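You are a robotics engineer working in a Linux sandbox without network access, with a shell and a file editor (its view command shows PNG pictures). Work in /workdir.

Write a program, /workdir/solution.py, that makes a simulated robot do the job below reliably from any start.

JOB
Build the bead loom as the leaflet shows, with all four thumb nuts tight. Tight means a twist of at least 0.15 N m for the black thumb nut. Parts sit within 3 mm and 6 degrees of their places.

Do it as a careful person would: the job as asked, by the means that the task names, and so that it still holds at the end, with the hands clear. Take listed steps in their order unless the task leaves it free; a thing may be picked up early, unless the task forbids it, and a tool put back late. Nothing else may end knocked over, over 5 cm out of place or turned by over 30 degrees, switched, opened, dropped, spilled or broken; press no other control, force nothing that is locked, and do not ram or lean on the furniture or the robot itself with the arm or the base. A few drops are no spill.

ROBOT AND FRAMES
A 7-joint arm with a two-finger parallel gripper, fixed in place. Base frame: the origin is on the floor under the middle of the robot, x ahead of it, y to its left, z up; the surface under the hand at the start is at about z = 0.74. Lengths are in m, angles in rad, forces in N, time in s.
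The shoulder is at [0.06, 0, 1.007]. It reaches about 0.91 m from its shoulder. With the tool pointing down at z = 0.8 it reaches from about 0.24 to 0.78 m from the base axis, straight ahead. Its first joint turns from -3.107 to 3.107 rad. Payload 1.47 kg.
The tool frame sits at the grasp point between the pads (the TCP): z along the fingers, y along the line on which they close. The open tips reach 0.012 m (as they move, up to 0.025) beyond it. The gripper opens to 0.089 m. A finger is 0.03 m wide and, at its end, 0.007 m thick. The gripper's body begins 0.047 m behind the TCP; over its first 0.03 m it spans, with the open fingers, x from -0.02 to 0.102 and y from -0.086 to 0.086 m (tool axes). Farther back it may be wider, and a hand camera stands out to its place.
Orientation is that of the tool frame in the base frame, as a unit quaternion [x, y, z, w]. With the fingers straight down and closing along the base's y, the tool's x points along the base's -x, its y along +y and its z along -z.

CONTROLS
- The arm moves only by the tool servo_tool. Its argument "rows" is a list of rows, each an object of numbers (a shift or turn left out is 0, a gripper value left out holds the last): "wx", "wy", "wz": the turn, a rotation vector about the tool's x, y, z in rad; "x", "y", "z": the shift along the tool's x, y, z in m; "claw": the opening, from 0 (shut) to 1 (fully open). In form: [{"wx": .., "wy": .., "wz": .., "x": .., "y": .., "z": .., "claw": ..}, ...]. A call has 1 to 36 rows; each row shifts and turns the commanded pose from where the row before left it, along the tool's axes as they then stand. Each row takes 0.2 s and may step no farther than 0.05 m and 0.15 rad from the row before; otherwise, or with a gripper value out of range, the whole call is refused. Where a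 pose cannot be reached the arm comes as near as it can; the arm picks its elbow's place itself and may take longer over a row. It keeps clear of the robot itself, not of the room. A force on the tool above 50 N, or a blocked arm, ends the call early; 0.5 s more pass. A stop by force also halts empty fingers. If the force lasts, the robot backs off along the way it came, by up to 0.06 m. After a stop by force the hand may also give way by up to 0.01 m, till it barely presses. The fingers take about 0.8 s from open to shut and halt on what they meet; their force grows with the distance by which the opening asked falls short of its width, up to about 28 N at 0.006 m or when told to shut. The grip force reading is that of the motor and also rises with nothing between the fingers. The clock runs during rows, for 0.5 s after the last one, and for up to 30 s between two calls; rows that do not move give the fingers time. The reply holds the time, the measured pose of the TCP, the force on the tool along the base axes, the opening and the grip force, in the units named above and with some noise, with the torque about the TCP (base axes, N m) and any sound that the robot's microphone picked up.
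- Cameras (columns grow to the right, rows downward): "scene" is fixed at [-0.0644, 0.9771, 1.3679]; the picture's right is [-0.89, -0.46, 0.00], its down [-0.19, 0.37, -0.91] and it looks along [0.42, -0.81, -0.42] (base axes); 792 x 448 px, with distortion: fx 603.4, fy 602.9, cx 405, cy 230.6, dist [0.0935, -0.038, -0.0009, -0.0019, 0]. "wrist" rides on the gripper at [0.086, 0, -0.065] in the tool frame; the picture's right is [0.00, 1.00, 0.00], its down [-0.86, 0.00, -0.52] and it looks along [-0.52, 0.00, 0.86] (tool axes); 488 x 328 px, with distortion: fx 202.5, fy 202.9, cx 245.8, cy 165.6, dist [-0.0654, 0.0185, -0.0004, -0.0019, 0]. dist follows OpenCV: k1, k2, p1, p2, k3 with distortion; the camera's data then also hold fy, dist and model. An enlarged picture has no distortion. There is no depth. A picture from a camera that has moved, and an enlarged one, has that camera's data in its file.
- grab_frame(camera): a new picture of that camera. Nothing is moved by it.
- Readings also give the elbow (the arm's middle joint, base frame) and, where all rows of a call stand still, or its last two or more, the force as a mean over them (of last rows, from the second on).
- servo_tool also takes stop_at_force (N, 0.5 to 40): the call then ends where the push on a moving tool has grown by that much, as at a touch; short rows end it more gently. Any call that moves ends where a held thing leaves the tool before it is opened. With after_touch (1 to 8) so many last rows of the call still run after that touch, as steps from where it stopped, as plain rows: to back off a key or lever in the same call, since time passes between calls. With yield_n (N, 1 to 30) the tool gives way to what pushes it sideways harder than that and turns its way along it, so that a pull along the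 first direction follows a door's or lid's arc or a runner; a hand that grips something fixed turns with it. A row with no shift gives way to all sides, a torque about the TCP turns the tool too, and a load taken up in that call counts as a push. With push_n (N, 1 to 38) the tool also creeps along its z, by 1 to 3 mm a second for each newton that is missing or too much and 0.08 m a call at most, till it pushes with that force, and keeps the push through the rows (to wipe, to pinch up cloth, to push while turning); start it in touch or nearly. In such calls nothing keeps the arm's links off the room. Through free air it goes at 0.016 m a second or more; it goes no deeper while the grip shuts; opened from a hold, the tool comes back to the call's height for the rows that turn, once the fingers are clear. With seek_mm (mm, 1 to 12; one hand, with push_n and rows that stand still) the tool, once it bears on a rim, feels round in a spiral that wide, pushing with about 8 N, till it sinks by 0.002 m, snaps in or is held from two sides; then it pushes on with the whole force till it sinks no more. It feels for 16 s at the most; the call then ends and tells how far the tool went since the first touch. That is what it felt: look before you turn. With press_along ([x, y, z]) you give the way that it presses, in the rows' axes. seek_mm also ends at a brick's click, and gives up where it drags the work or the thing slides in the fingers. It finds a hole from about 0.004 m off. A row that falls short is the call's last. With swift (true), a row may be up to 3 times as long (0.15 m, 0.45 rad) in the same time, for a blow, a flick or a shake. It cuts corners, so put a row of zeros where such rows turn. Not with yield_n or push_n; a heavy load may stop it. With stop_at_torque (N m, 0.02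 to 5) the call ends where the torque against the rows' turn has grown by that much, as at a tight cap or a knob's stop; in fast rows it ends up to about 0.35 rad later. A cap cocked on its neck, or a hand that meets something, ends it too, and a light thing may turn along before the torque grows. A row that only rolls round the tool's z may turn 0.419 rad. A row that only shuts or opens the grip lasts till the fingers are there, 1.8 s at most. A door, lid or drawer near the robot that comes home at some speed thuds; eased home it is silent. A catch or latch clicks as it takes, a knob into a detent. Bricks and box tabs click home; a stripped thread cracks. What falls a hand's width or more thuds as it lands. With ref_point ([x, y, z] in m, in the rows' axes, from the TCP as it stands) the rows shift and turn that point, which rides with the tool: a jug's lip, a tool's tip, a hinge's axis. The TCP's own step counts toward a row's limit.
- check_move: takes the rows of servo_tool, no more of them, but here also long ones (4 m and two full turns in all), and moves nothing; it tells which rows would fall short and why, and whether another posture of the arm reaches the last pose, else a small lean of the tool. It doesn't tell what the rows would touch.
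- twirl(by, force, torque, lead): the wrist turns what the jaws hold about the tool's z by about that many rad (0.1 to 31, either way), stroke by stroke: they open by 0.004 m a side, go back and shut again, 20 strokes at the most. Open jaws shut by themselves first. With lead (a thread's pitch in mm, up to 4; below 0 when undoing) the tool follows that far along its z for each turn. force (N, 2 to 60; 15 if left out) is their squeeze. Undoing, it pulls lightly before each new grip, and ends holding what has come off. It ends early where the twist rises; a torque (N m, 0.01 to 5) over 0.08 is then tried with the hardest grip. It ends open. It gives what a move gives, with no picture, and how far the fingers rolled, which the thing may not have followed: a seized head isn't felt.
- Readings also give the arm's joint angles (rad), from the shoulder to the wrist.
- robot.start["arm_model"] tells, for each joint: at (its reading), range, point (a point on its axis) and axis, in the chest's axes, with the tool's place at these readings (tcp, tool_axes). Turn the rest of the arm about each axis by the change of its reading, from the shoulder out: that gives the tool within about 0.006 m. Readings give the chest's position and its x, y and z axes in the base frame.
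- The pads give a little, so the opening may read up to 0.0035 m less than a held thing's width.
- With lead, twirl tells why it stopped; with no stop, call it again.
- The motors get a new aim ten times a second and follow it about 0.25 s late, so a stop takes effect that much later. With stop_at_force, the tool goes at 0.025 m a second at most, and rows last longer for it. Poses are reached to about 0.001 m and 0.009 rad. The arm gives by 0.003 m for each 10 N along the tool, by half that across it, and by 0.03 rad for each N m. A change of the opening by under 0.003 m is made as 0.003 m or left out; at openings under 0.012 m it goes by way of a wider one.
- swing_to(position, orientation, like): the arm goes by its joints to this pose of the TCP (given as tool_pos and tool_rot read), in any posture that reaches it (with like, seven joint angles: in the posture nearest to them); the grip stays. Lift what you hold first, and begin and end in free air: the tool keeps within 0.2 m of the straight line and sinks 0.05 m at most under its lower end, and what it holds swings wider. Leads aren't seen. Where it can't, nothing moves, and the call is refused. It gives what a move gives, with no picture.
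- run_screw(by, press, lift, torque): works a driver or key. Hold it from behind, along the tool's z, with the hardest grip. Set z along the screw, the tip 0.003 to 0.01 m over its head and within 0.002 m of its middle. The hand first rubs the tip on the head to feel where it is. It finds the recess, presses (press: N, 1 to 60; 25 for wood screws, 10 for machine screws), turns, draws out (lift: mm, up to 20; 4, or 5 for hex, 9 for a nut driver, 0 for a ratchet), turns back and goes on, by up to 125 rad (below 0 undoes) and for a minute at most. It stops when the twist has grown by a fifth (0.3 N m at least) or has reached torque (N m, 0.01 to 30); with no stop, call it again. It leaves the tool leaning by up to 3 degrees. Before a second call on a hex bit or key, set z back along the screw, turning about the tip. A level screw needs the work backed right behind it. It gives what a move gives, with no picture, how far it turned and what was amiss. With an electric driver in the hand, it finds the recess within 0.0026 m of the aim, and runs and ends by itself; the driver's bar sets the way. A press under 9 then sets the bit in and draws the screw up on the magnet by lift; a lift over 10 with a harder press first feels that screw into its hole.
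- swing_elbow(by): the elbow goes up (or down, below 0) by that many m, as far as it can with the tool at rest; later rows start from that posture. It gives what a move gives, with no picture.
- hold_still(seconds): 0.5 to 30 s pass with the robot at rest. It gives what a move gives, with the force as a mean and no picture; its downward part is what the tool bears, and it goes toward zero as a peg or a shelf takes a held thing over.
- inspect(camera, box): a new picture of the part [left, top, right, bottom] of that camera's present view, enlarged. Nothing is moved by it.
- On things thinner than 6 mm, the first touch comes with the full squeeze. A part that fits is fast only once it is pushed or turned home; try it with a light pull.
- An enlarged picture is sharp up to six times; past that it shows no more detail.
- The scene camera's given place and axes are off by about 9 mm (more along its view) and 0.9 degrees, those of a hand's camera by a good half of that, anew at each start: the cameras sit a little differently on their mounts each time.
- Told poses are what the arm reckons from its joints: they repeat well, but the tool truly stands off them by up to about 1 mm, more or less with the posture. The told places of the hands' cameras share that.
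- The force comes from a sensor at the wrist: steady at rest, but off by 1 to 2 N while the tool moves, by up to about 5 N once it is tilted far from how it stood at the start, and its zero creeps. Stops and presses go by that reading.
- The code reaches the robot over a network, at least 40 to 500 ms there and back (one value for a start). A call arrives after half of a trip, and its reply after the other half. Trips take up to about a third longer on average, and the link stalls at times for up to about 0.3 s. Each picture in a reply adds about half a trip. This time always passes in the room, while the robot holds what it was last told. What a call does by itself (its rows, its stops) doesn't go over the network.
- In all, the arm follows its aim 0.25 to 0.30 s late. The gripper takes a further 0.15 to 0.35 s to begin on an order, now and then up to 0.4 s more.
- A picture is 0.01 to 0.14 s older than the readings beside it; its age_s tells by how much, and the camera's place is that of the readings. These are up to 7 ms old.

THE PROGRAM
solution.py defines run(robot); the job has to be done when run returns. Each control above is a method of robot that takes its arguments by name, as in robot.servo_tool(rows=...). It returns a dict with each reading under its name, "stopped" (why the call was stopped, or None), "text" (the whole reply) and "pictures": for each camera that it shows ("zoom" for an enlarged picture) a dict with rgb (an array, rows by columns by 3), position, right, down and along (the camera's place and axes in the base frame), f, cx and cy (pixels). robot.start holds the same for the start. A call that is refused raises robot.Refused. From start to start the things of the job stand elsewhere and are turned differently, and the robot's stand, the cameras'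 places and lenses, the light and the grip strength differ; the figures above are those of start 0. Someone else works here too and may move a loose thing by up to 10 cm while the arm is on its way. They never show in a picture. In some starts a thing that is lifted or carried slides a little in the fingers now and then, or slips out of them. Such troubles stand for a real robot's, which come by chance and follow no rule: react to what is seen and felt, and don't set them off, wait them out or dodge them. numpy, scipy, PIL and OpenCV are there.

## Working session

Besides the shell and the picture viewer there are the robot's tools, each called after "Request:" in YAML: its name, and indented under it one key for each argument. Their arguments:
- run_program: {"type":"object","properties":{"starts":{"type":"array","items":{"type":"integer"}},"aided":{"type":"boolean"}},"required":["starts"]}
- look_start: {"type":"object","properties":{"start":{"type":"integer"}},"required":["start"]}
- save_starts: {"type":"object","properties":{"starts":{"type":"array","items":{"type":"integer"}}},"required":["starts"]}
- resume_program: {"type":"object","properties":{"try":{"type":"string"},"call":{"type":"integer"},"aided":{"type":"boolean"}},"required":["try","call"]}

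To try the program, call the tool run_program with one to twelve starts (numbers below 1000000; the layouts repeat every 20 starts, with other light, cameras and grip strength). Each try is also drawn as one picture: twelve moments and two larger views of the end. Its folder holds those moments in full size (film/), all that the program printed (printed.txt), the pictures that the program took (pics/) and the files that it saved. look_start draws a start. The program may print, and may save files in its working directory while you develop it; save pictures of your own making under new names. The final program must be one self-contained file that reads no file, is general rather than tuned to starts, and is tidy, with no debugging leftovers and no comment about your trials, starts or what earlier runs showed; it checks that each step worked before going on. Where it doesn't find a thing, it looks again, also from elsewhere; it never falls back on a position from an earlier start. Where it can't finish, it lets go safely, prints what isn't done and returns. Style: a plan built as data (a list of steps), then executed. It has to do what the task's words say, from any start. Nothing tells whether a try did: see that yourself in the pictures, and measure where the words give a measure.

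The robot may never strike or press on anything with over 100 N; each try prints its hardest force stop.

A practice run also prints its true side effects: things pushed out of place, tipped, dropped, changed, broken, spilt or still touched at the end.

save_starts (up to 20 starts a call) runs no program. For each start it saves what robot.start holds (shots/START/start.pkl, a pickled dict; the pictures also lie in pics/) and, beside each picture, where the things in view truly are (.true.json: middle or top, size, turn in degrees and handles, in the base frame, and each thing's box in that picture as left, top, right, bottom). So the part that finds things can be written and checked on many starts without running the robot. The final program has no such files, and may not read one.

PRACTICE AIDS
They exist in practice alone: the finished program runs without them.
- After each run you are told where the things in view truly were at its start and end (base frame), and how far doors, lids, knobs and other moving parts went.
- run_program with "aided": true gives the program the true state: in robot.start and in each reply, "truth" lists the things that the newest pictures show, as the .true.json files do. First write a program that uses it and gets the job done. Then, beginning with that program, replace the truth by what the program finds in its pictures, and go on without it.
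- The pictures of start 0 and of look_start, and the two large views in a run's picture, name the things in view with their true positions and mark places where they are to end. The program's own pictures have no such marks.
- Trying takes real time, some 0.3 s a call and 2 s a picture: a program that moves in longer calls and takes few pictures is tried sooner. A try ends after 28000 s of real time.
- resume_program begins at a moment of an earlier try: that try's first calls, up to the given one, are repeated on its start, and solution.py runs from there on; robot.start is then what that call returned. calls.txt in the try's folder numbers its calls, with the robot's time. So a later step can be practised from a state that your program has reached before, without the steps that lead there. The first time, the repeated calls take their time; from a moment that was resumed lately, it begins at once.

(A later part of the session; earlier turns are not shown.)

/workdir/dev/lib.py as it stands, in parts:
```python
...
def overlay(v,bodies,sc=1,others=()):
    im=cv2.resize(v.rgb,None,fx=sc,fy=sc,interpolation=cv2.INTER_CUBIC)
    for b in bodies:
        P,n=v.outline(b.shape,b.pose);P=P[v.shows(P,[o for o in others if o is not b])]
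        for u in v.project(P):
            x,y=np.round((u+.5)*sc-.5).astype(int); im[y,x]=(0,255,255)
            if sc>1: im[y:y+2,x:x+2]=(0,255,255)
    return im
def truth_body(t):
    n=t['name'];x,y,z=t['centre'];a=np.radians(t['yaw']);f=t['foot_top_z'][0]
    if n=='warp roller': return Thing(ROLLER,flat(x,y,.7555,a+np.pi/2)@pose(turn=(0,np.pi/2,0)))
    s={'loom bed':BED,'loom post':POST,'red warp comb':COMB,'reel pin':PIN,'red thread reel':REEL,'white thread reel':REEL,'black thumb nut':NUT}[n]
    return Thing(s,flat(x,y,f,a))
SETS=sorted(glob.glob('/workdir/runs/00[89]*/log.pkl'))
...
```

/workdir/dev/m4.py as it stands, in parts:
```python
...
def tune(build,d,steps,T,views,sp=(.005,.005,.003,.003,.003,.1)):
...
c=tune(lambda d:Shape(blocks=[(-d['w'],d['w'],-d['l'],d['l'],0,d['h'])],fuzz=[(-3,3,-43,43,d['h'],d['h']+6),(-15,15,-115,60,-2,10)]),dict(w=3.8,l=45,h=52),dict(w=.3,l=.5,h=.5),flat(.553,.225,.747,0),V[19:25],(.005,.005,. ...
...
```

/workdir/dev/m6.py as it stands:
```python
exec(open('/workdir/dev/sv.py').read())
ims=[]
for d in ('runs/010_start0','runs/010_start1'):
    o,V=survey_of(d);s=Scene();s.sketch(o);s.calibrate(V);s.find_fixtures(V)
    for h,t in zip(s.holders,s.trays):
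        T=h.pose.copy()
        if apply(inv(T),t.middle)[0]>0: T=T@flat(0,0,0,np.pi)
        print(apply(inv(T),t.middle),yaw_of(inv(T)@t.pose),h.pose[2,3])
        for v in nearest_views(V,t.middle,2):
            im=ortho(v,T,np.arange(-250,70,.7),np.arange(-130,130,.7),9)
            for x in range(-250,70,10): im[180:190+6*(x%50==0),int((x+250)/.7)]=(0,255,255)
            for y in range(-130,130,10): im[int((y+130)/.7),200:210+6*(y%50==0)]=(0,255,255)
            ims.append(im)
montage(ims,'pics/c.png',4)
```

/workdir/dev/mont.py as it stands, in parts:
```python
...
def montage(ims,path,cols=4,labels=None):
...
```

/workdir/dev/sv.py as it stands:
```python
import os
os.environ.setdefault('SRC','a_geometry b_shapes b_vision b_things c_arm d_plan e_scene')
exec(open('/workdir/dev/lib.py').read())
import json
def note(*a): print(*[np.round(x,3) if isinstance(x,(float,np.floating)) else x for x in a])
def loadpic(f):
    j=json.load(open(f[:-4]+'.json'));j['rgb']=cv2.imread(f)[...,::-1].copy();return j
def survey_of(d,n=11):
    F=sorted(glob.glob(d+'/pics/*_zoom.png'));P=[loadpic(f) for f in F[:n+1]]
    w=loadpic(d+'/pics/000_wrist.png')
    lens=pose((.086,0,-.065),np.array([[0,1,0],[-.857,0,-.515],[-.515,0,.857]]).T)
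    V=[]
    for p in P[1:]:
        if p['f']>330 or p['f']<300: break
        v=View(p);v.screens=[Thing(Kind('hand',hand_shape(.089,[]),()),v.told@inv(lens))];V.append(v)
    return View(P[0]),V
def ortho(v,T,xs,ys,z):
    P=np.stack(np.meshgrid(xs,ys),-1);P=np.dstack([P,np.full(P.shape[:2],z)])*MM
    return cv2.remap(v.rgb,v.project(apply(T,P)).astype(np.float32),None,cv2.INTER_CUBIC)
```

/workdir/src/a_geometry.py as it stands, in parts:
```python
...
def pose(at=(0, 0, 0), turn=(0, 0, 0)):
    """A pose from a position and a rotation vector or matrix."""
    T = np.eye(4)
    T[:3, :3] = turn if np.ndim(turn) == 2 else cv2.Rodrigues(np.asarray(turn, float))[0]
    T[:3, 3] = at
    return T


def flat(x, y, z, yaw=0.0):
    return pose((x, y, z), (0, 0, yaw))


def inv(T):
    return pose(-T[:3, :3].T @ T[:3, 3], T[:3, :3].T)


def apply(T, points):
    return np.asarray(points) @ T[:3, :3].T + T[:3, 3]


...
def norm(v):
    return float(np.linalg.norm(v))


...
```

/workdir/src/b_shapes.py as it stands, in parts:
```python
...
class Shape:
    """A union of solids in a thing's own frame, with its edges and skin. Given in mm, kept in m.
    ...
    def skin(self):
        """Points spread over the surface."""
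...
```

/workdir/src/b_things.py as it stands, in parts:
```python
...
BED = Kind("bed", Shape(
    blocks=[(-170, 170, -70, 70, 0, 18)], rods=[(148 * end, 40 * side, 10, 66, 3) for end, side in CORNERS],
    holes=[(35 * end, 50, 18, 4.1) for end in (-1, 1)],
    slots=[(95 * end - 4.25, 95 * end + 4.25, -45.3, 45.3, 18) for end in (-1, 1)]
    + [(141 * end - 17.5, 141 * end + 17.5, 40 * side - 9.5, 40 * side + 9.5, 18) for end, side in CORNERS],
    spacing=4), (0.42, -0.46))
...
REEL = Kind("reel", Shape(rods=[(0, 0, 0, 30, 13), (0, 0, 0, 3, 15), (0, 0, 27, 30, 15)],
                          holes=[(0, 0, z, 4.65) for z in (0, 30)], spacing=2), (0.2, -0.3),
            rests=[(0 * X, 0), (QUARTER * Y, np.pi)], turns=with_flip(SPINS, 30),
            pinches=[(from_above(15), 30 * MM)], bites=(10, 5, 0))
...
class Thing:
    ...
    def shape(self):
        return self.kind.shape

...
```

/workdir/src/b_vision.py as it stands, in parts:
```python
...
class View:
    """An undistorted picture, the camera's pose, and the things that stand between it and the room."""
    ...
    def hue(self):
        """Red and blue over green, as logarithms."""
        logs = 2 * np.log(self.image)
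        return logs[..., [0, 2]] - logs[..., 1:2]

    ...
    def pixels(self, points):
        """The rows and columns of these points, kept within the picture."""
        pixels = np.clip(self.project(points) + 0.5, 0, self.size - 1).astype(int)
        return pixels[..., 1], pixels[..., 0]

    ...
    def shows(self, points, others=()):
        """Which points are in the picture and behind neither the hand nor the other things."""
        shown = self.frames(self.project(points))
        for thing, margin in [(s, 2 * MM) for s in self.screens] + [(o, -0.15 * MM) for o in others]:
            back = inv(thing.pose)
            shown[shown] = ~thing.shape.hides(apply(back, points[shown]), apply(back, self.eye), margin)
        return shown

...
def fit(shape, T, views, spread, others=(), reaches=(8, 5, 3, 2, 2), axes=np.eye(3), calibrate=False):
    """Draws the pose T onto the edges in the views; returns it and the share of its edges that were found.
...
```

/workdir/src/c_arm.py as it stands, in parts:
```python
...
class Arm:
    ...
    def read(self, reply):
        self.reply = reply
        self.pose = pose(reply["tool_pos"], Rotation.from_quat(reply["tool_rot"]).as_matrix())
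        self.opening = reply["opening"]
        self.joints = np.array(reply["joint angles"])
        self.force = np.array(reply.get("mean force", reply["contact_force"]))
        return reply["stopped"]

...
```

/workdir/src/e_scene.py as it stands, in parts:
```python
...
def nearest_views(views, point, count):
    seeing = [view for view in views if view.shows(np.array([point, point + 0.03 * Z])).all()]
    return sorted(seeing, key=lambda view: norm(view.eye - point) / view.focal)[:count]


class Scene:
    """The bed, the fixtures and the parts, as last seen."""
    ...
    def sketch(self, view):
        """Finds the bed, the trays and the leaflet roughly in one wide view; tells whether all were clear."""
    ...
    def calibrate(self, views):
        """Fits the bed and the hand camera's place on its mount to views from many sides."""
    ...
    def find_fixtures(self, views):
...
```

View /workdir/pics/c.png

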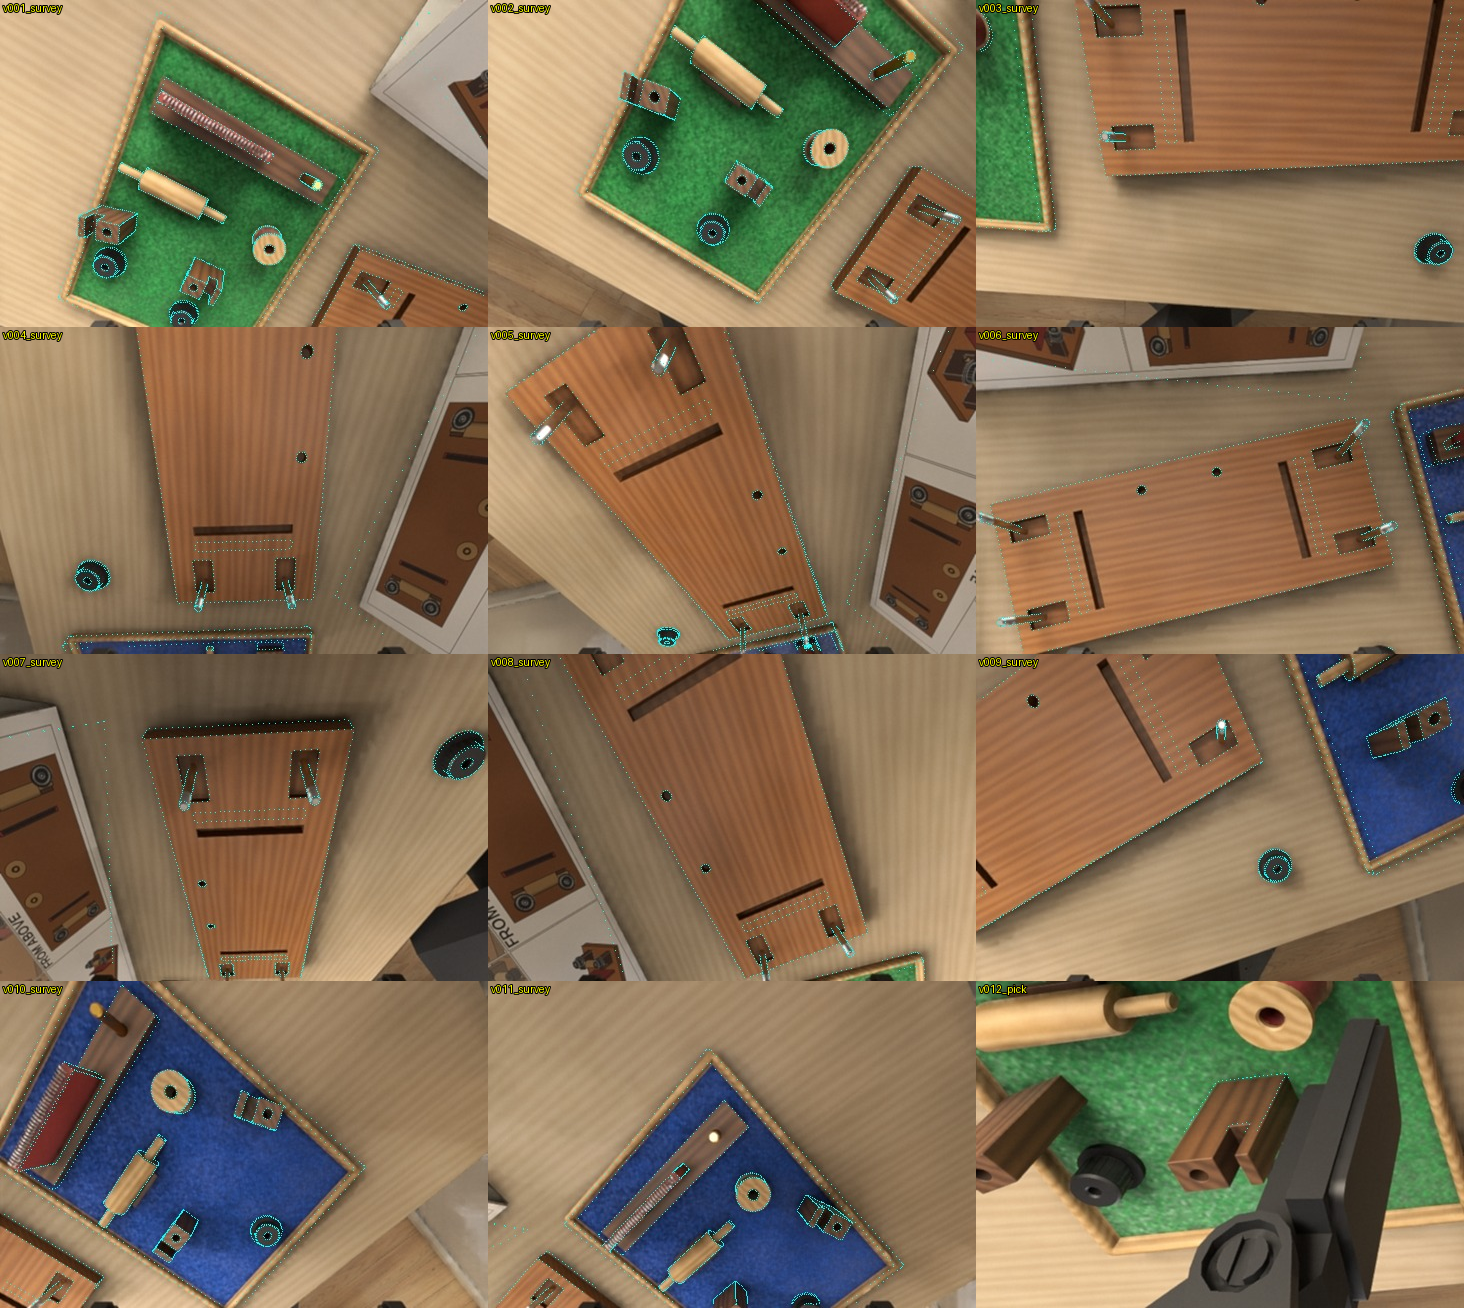

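```bash
cd /workdir; sed -i "s/if p\['f'\]>330 or p\['f'\]<300: break/if abs(p['f']-P[1]['f'])>1 or abs(p['cy']-P[1]['cy'])>1: break/" dev/sv.py; python dev/m6.py
```

```text
refine leaflet 0.0 0.269
refine green tray 0.503 0.359
refine holder 0.688 0.945
fill [[np.float64(0.32), np.float64(0.38)], [np.float64(0.12), np.float64(0.11)]]
refine blue tray 0.607 0.4
refine holder 0.753 1.0
fill [[np.float64(0.28), np.float64(0.37)], [np.float64(0.13), np.float64(0.04)]]
[-0.094  0.001  0.002] -0.001482034040337614 0.7448798157999804
[-0.095 -0.005  0.002] 0.001218871190083974 0.7446500015995406
refine leaflet 0.0 0.161
refine green tray 0.525 0.365
refine holder 0.669 0.96
fill [[np.float64(0.3), np.float64(0.43)], [np.float64(0.19), np.float64(0.25)]]
refine blue tray 0.531 0.353
refine holder 0.575 0.881
fill [[np.float64(0.27), np.float64(0.35)], [np.float64(0.26), np.float64(0.04)]]
[-0.088  0.001  0.002] -0.00473794878782917 0.7446766370216372
[-0.091 -0.002  0.002] 0.027437823464715468 0.7448912837647071
```

View /workdir/pics/c.png

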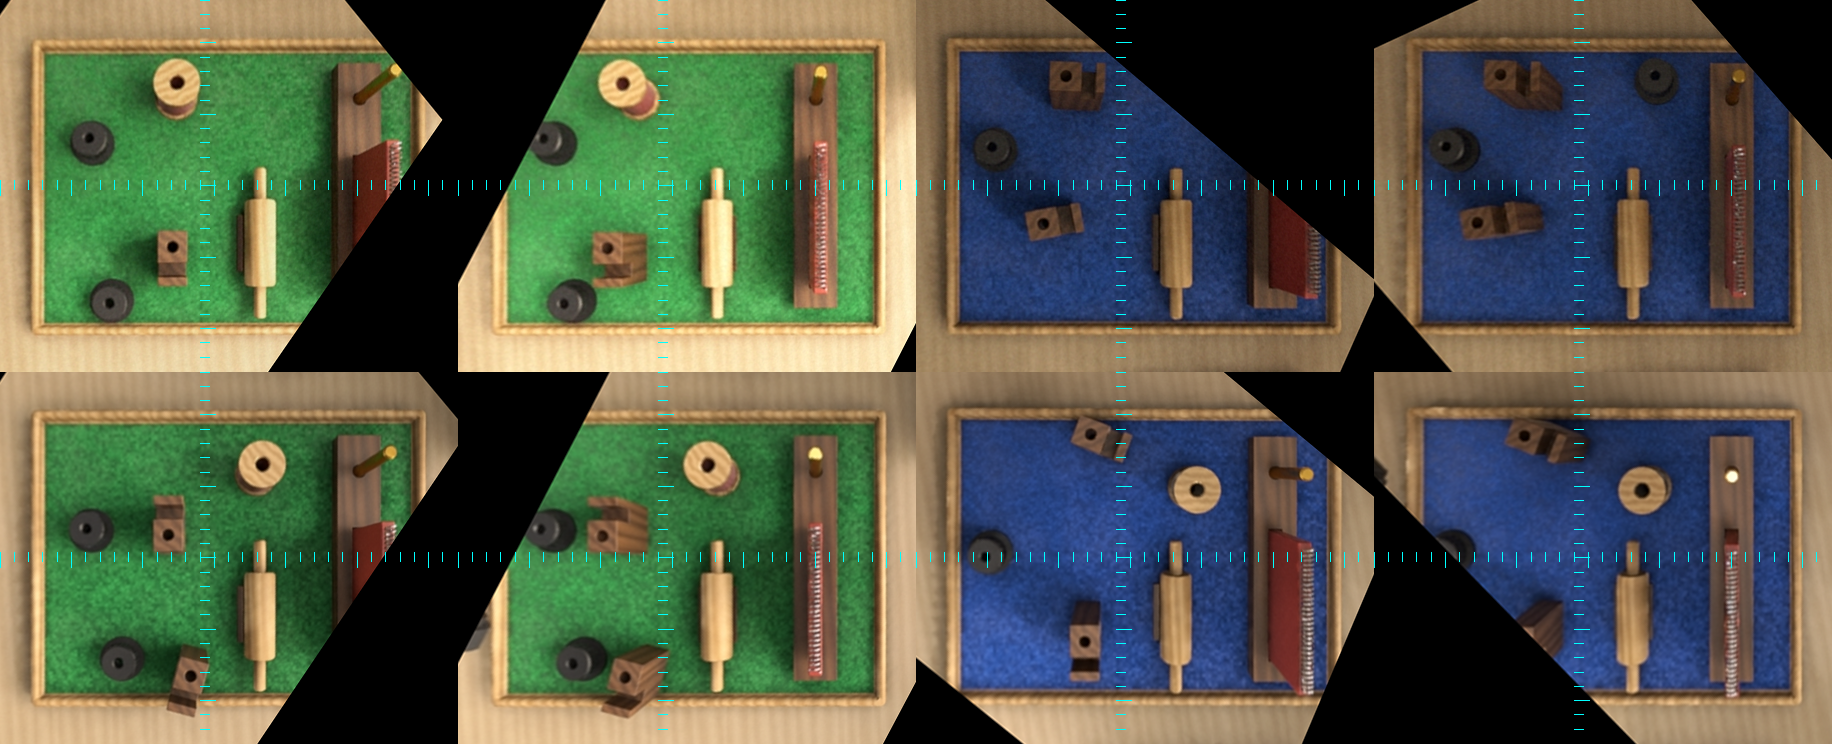

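```bash
cd /workdir; cat > dev/m7.py <<'EOF'
exec(open('/workdir/dev/sv.py').read())
exec(open('/workdir/dev/m4.py').read().split("V=[View(l['pic'],mount) for l in L[:34]]")[1].split("tr={")[0])
def tray(d):
    a,b,t,h=d['a'],d['b'],d['t'],d['h']
    return Shape(blocks=[(-a,a,-b,b,0,5),(-a-t,-a,-b-t,b+t,0,h),(a,a+t,-b-t,b+t,0,h),(-a-t,a+t,-b-t,-b,0,h),(-a-t,a+t,b,b+t,0,h),(d['x']-15,d['x']+15,-85,85,0,17)],slots=[(-a,a,-b,b,5)],spacing=6)
o,V=survey_of('runs/010_start0');s=Scene();s.sketch(o);s.calibrate(V);s.find_fixtures(V)
ims=[]
for h,t in zip(s.holders,s.trays):
    T=h.pose.copy()
    if apply(inv(T),t.middle)[0]>0: T=T@flat(0,0,0,np.pi)
    T=T@flat(-.09,0,-.005)
    W=nearest_views(V,t.middle,4)+[v for v in V if v.shows(apply(T,np.array([[-.13,-.095,.005],[-.13,.095,.005]]))).any()]
    r=tune(tray,dict(a=130,b=95,t=6,h=14,x=90),dict(a=.5,b=.5,t=.5,h=1,x=.5),T,W,(.005,.005,.0001,.001,.001,.1))
    ims+=[overlay(v,[r],2) for v in W[:2]]
montage(ims,'pics/c.png',2)
L=pickle.load(open('runs/006_start0/log.pkl','rb'))
_,mount=pickle.load(open('dev/m3.pkl','rb'))
V=[View(l['pic'],mount) for l in L[:34]]
r=tune(lambda d:Shape(blocks=[(-d['w'],d['w'],-d['l'],d['l'],0,d['h'])]),dict(w=13,l=20,h=4),dict(w=.5,l=.5,h=.5),flat(.484,.24,.745,0),V[19:25],(.001,.001,.0001,.001,.001,.01))
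EOF
python dev/m7.py | tail -3
```

```text
{'a': 132.12, 'b': 93.62, 't': 4.88, 'h': 19.75, 'x': 89.38} [463.298 203.456 739.735] 0.0 0.71 0.62
{'a': 132.25, 'b': 95.38, 't': 5.5, 'h': 14, 'x': 89.88} [ 462.838 -441.458  739.843] 0.1 0.61 0.58
{'w': 13.25, 'l': 20, 'h': 5.12} [482.618 240.221 745.111] -0.2 0.5 0.44
```

View /workdir/pics/c.png

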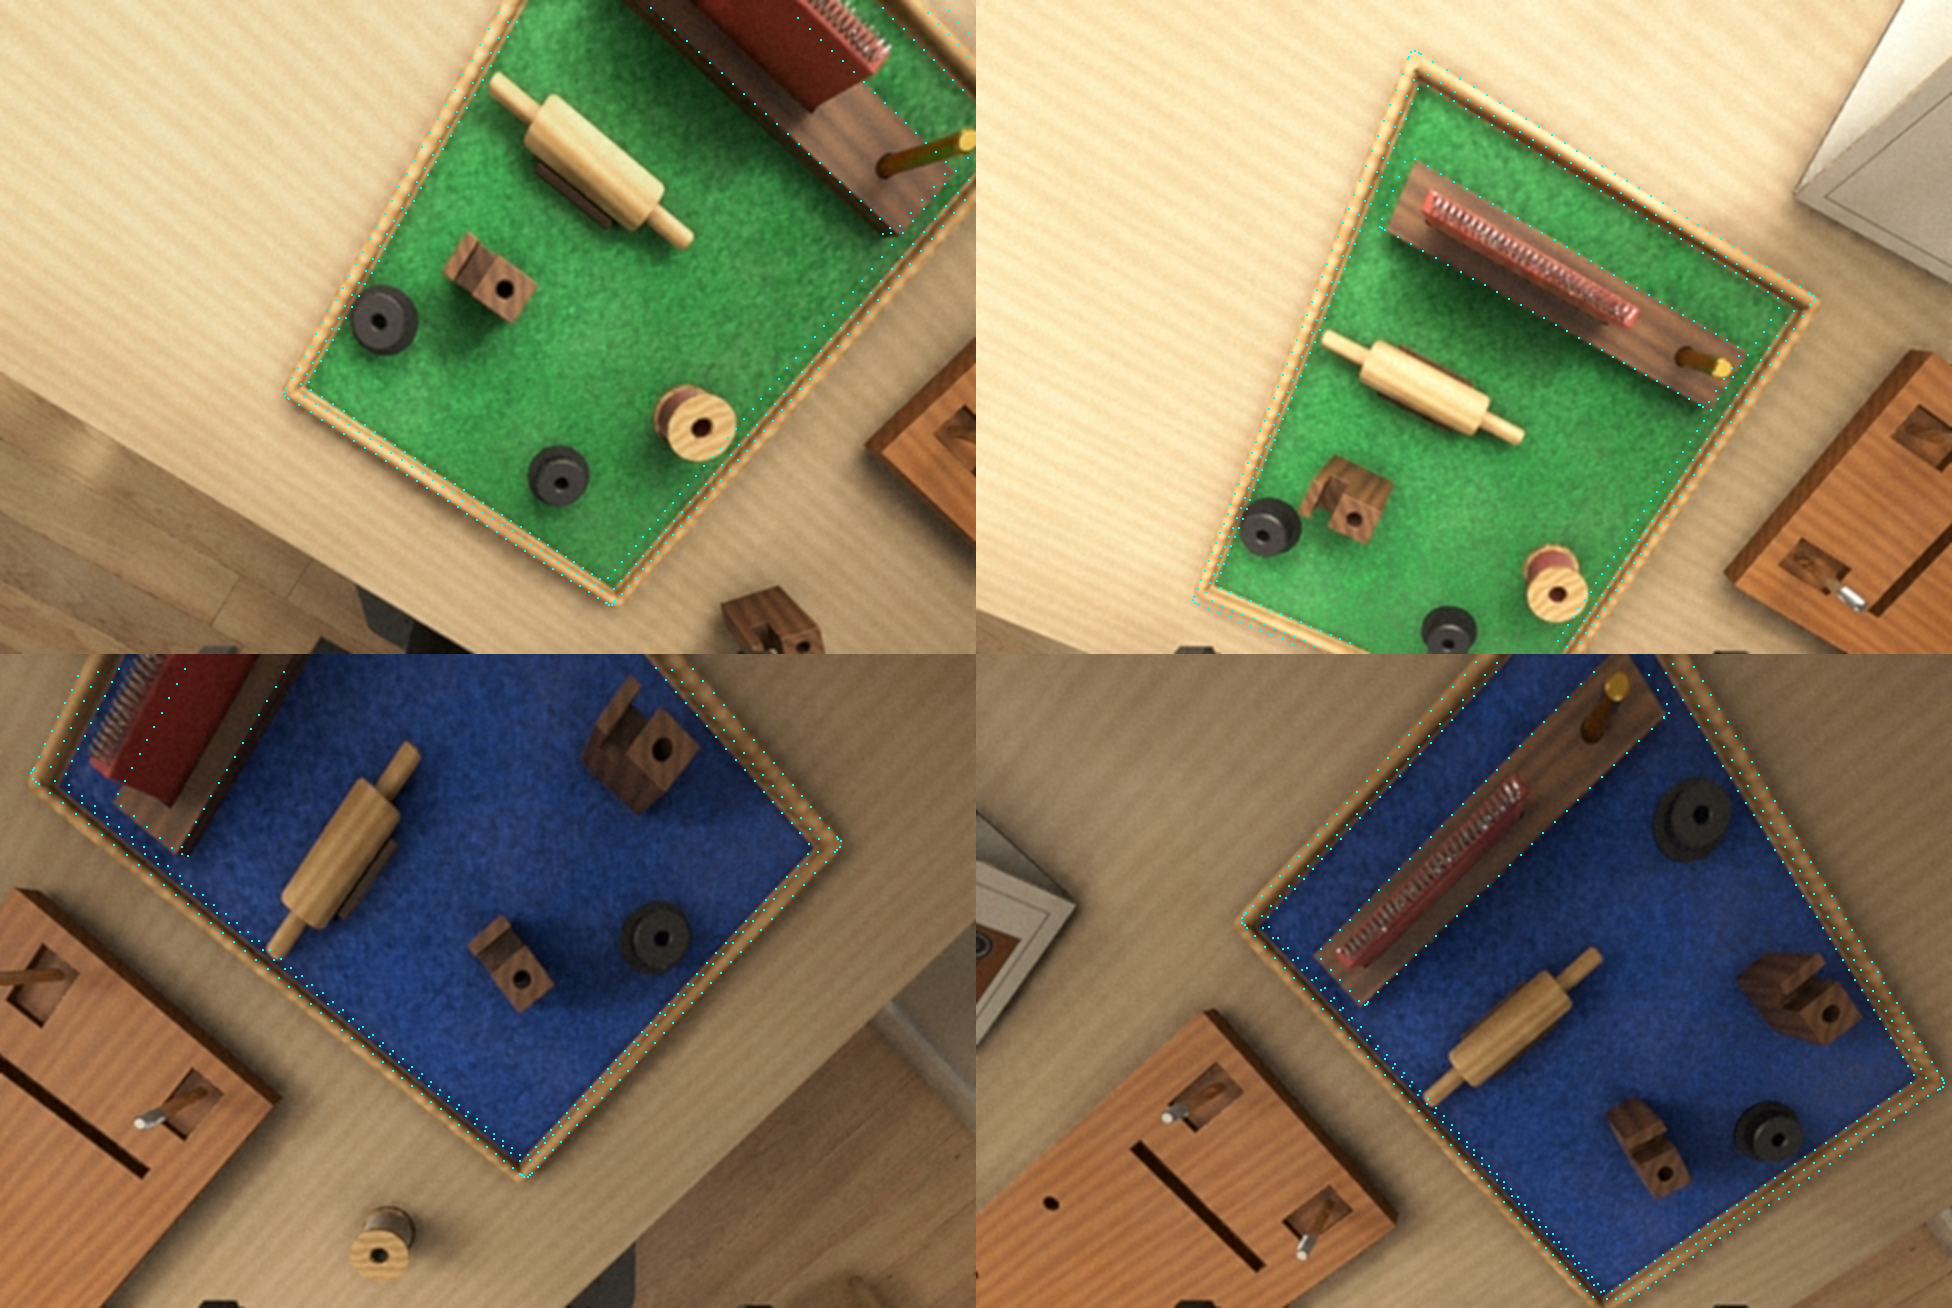

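```bash
cd /workdir; sed -i 's/dict(a=130,b=95,t=6,h=14,x=90)/dict(a=132.3,b=97.3,t=5.5,h=16,x=90)/' dev/m7.py; python dev/m7.py | tail -3
cat > dev/m8.py <<'EOF'
exec(open('/workdir/dev/sv.py').read())
from collections import defaultdict
H=defaultdict(list)
for f in SETS[:16:2]:
    D=pickle.load(open(f,'rb'));L=D['log'];tr=L[0]['truth'] if 'truth' in L[0] else D['start']['truth']
    tr=D['start'].get('truth') or tr
    V=[View(l['pic']) for l in L[1:] if 'dist' not in l['pic']]
    B=[truth_body(t) for t in tr]
    T,s=fit(BED.shape,B[0].pose,V,(0.002,0.002,1e-4,1e-3,1e-3,0.01),reaches=(14,10,8,5,3,2,2),calibrate=True)
    for t,b in zip(tr,B):
        for v in V:
            P=apply(b.pose,b.shape.core if b.kind is not REEL else b.shape.skin[abs(b.shape.skin[:,2]-.015)<.009]);P=P[v.shows(P,[o for o in B if o is not b or b.kind is REEL])]
            if len(P)>5 and norm(v.eye-b.middle)<.4: H[t['name']].append(v.hue[v.pixels(P)])
        if b.kind is REEL:
            h=np.vstack(H.pop(t['name']));print(t['name'],len(h),np.percentile(h[:,0],[25,50,75,90]),np.median(h[:,1]))
for k,h in H.items():
    h=np.vstack(h);print(k,np.percentile(h[:,0],[10,25,50,75,90]),np.percentile(h[:,1],[10,25,50,75,90]))
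EOF
python dev/m8.py
```

```text
{'a': 133.18, 'b': 97.67, 't': 4.5, 'h': 16, 'x': 89.25} [463.471 200.538 739.566] -0.0 0.74 0.67
{'a': 132.05, 'b': 97.42, 't': 4.62, 'h': 21.25, 'x': 89.75} [ 463.019 -439.799  739.627] 0.0 0.8 0.73
{'w': 13.25, 'l': 20, 'h': 5.12} [482.618 240.221 745.111] -0.2 0.5 0.44
red thread reel 213 [0.311 0.429 0.594 0.669] -0.2490027
white thread reel 76 [0.113 0.154 0.195 0.21 ] -0.17083788
red thread reel 127 [0.128 0.19  0.276 0.382] -0.19685698
white thread reel 53 [0.004 0.041 0.068 0.089] -0.079276085
red thread reel 122 [0.161 0.263 0.406 0.514] -0.2647307
white thread reel 354 [0.092 0.127 0.172 0.209] -0.14257812
red thread reel 331 [0.043 0.207 0.362 0.525] -0.24576092
white thread reel 115 [-0.01   0.029  0.09   0.166] 0.02284336
red thread reel 236 [0.309 0.425 0.523 0.62 ] -0.21275401
white thread reel 85 [0.091 0.155 0.193 0.203] -0.21339178
red thread reel 360 [0.282 0.415 0.665 0.773] -0.28177
white thread reel 37 [0.12  0.147 0.189 0.209] -0.13833237
red thread reel 138 [0.286 0.336 0.409 0.453] -0.22085309
white thread reel 111 [0.077 0.096 0.145 0.189] -0.12218666
red thread reel 151 [0.263 0.342 0.398 0.492] -0.20843744
white thread reel 108 [0.083 0.099 0.149 0.182] -0.032105207
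loom bed [0.284 0.324 0.358 0.383 0.405] [-0.441 -0.403 -0.365 -0.326 -0.296]
loom post [0.2   0.248 0.286 0.333 0.372] [-0.367 -0.325 -0.264 -0.212 -0.165]
warp roller [0.11  0.161 0.22  0.244 0.262] [-0.436 -0.407 -0.366 -0.332 -0.293]
red warp comb [0.41  0.535 0.637 0.745 0.787] [-0.262 -0.211 -0.133 -0.075 -0.041]
reel pin [0.162 0.23  0.333 0.42  0.458] [-0.814 -0.7   -0.559 -0.368 -0.199]
black thumb nut [-0.049  0.016  0.05   0.062  0.08 ] [-0.115 -0.091 -0.056 -0.031  0.008]
```

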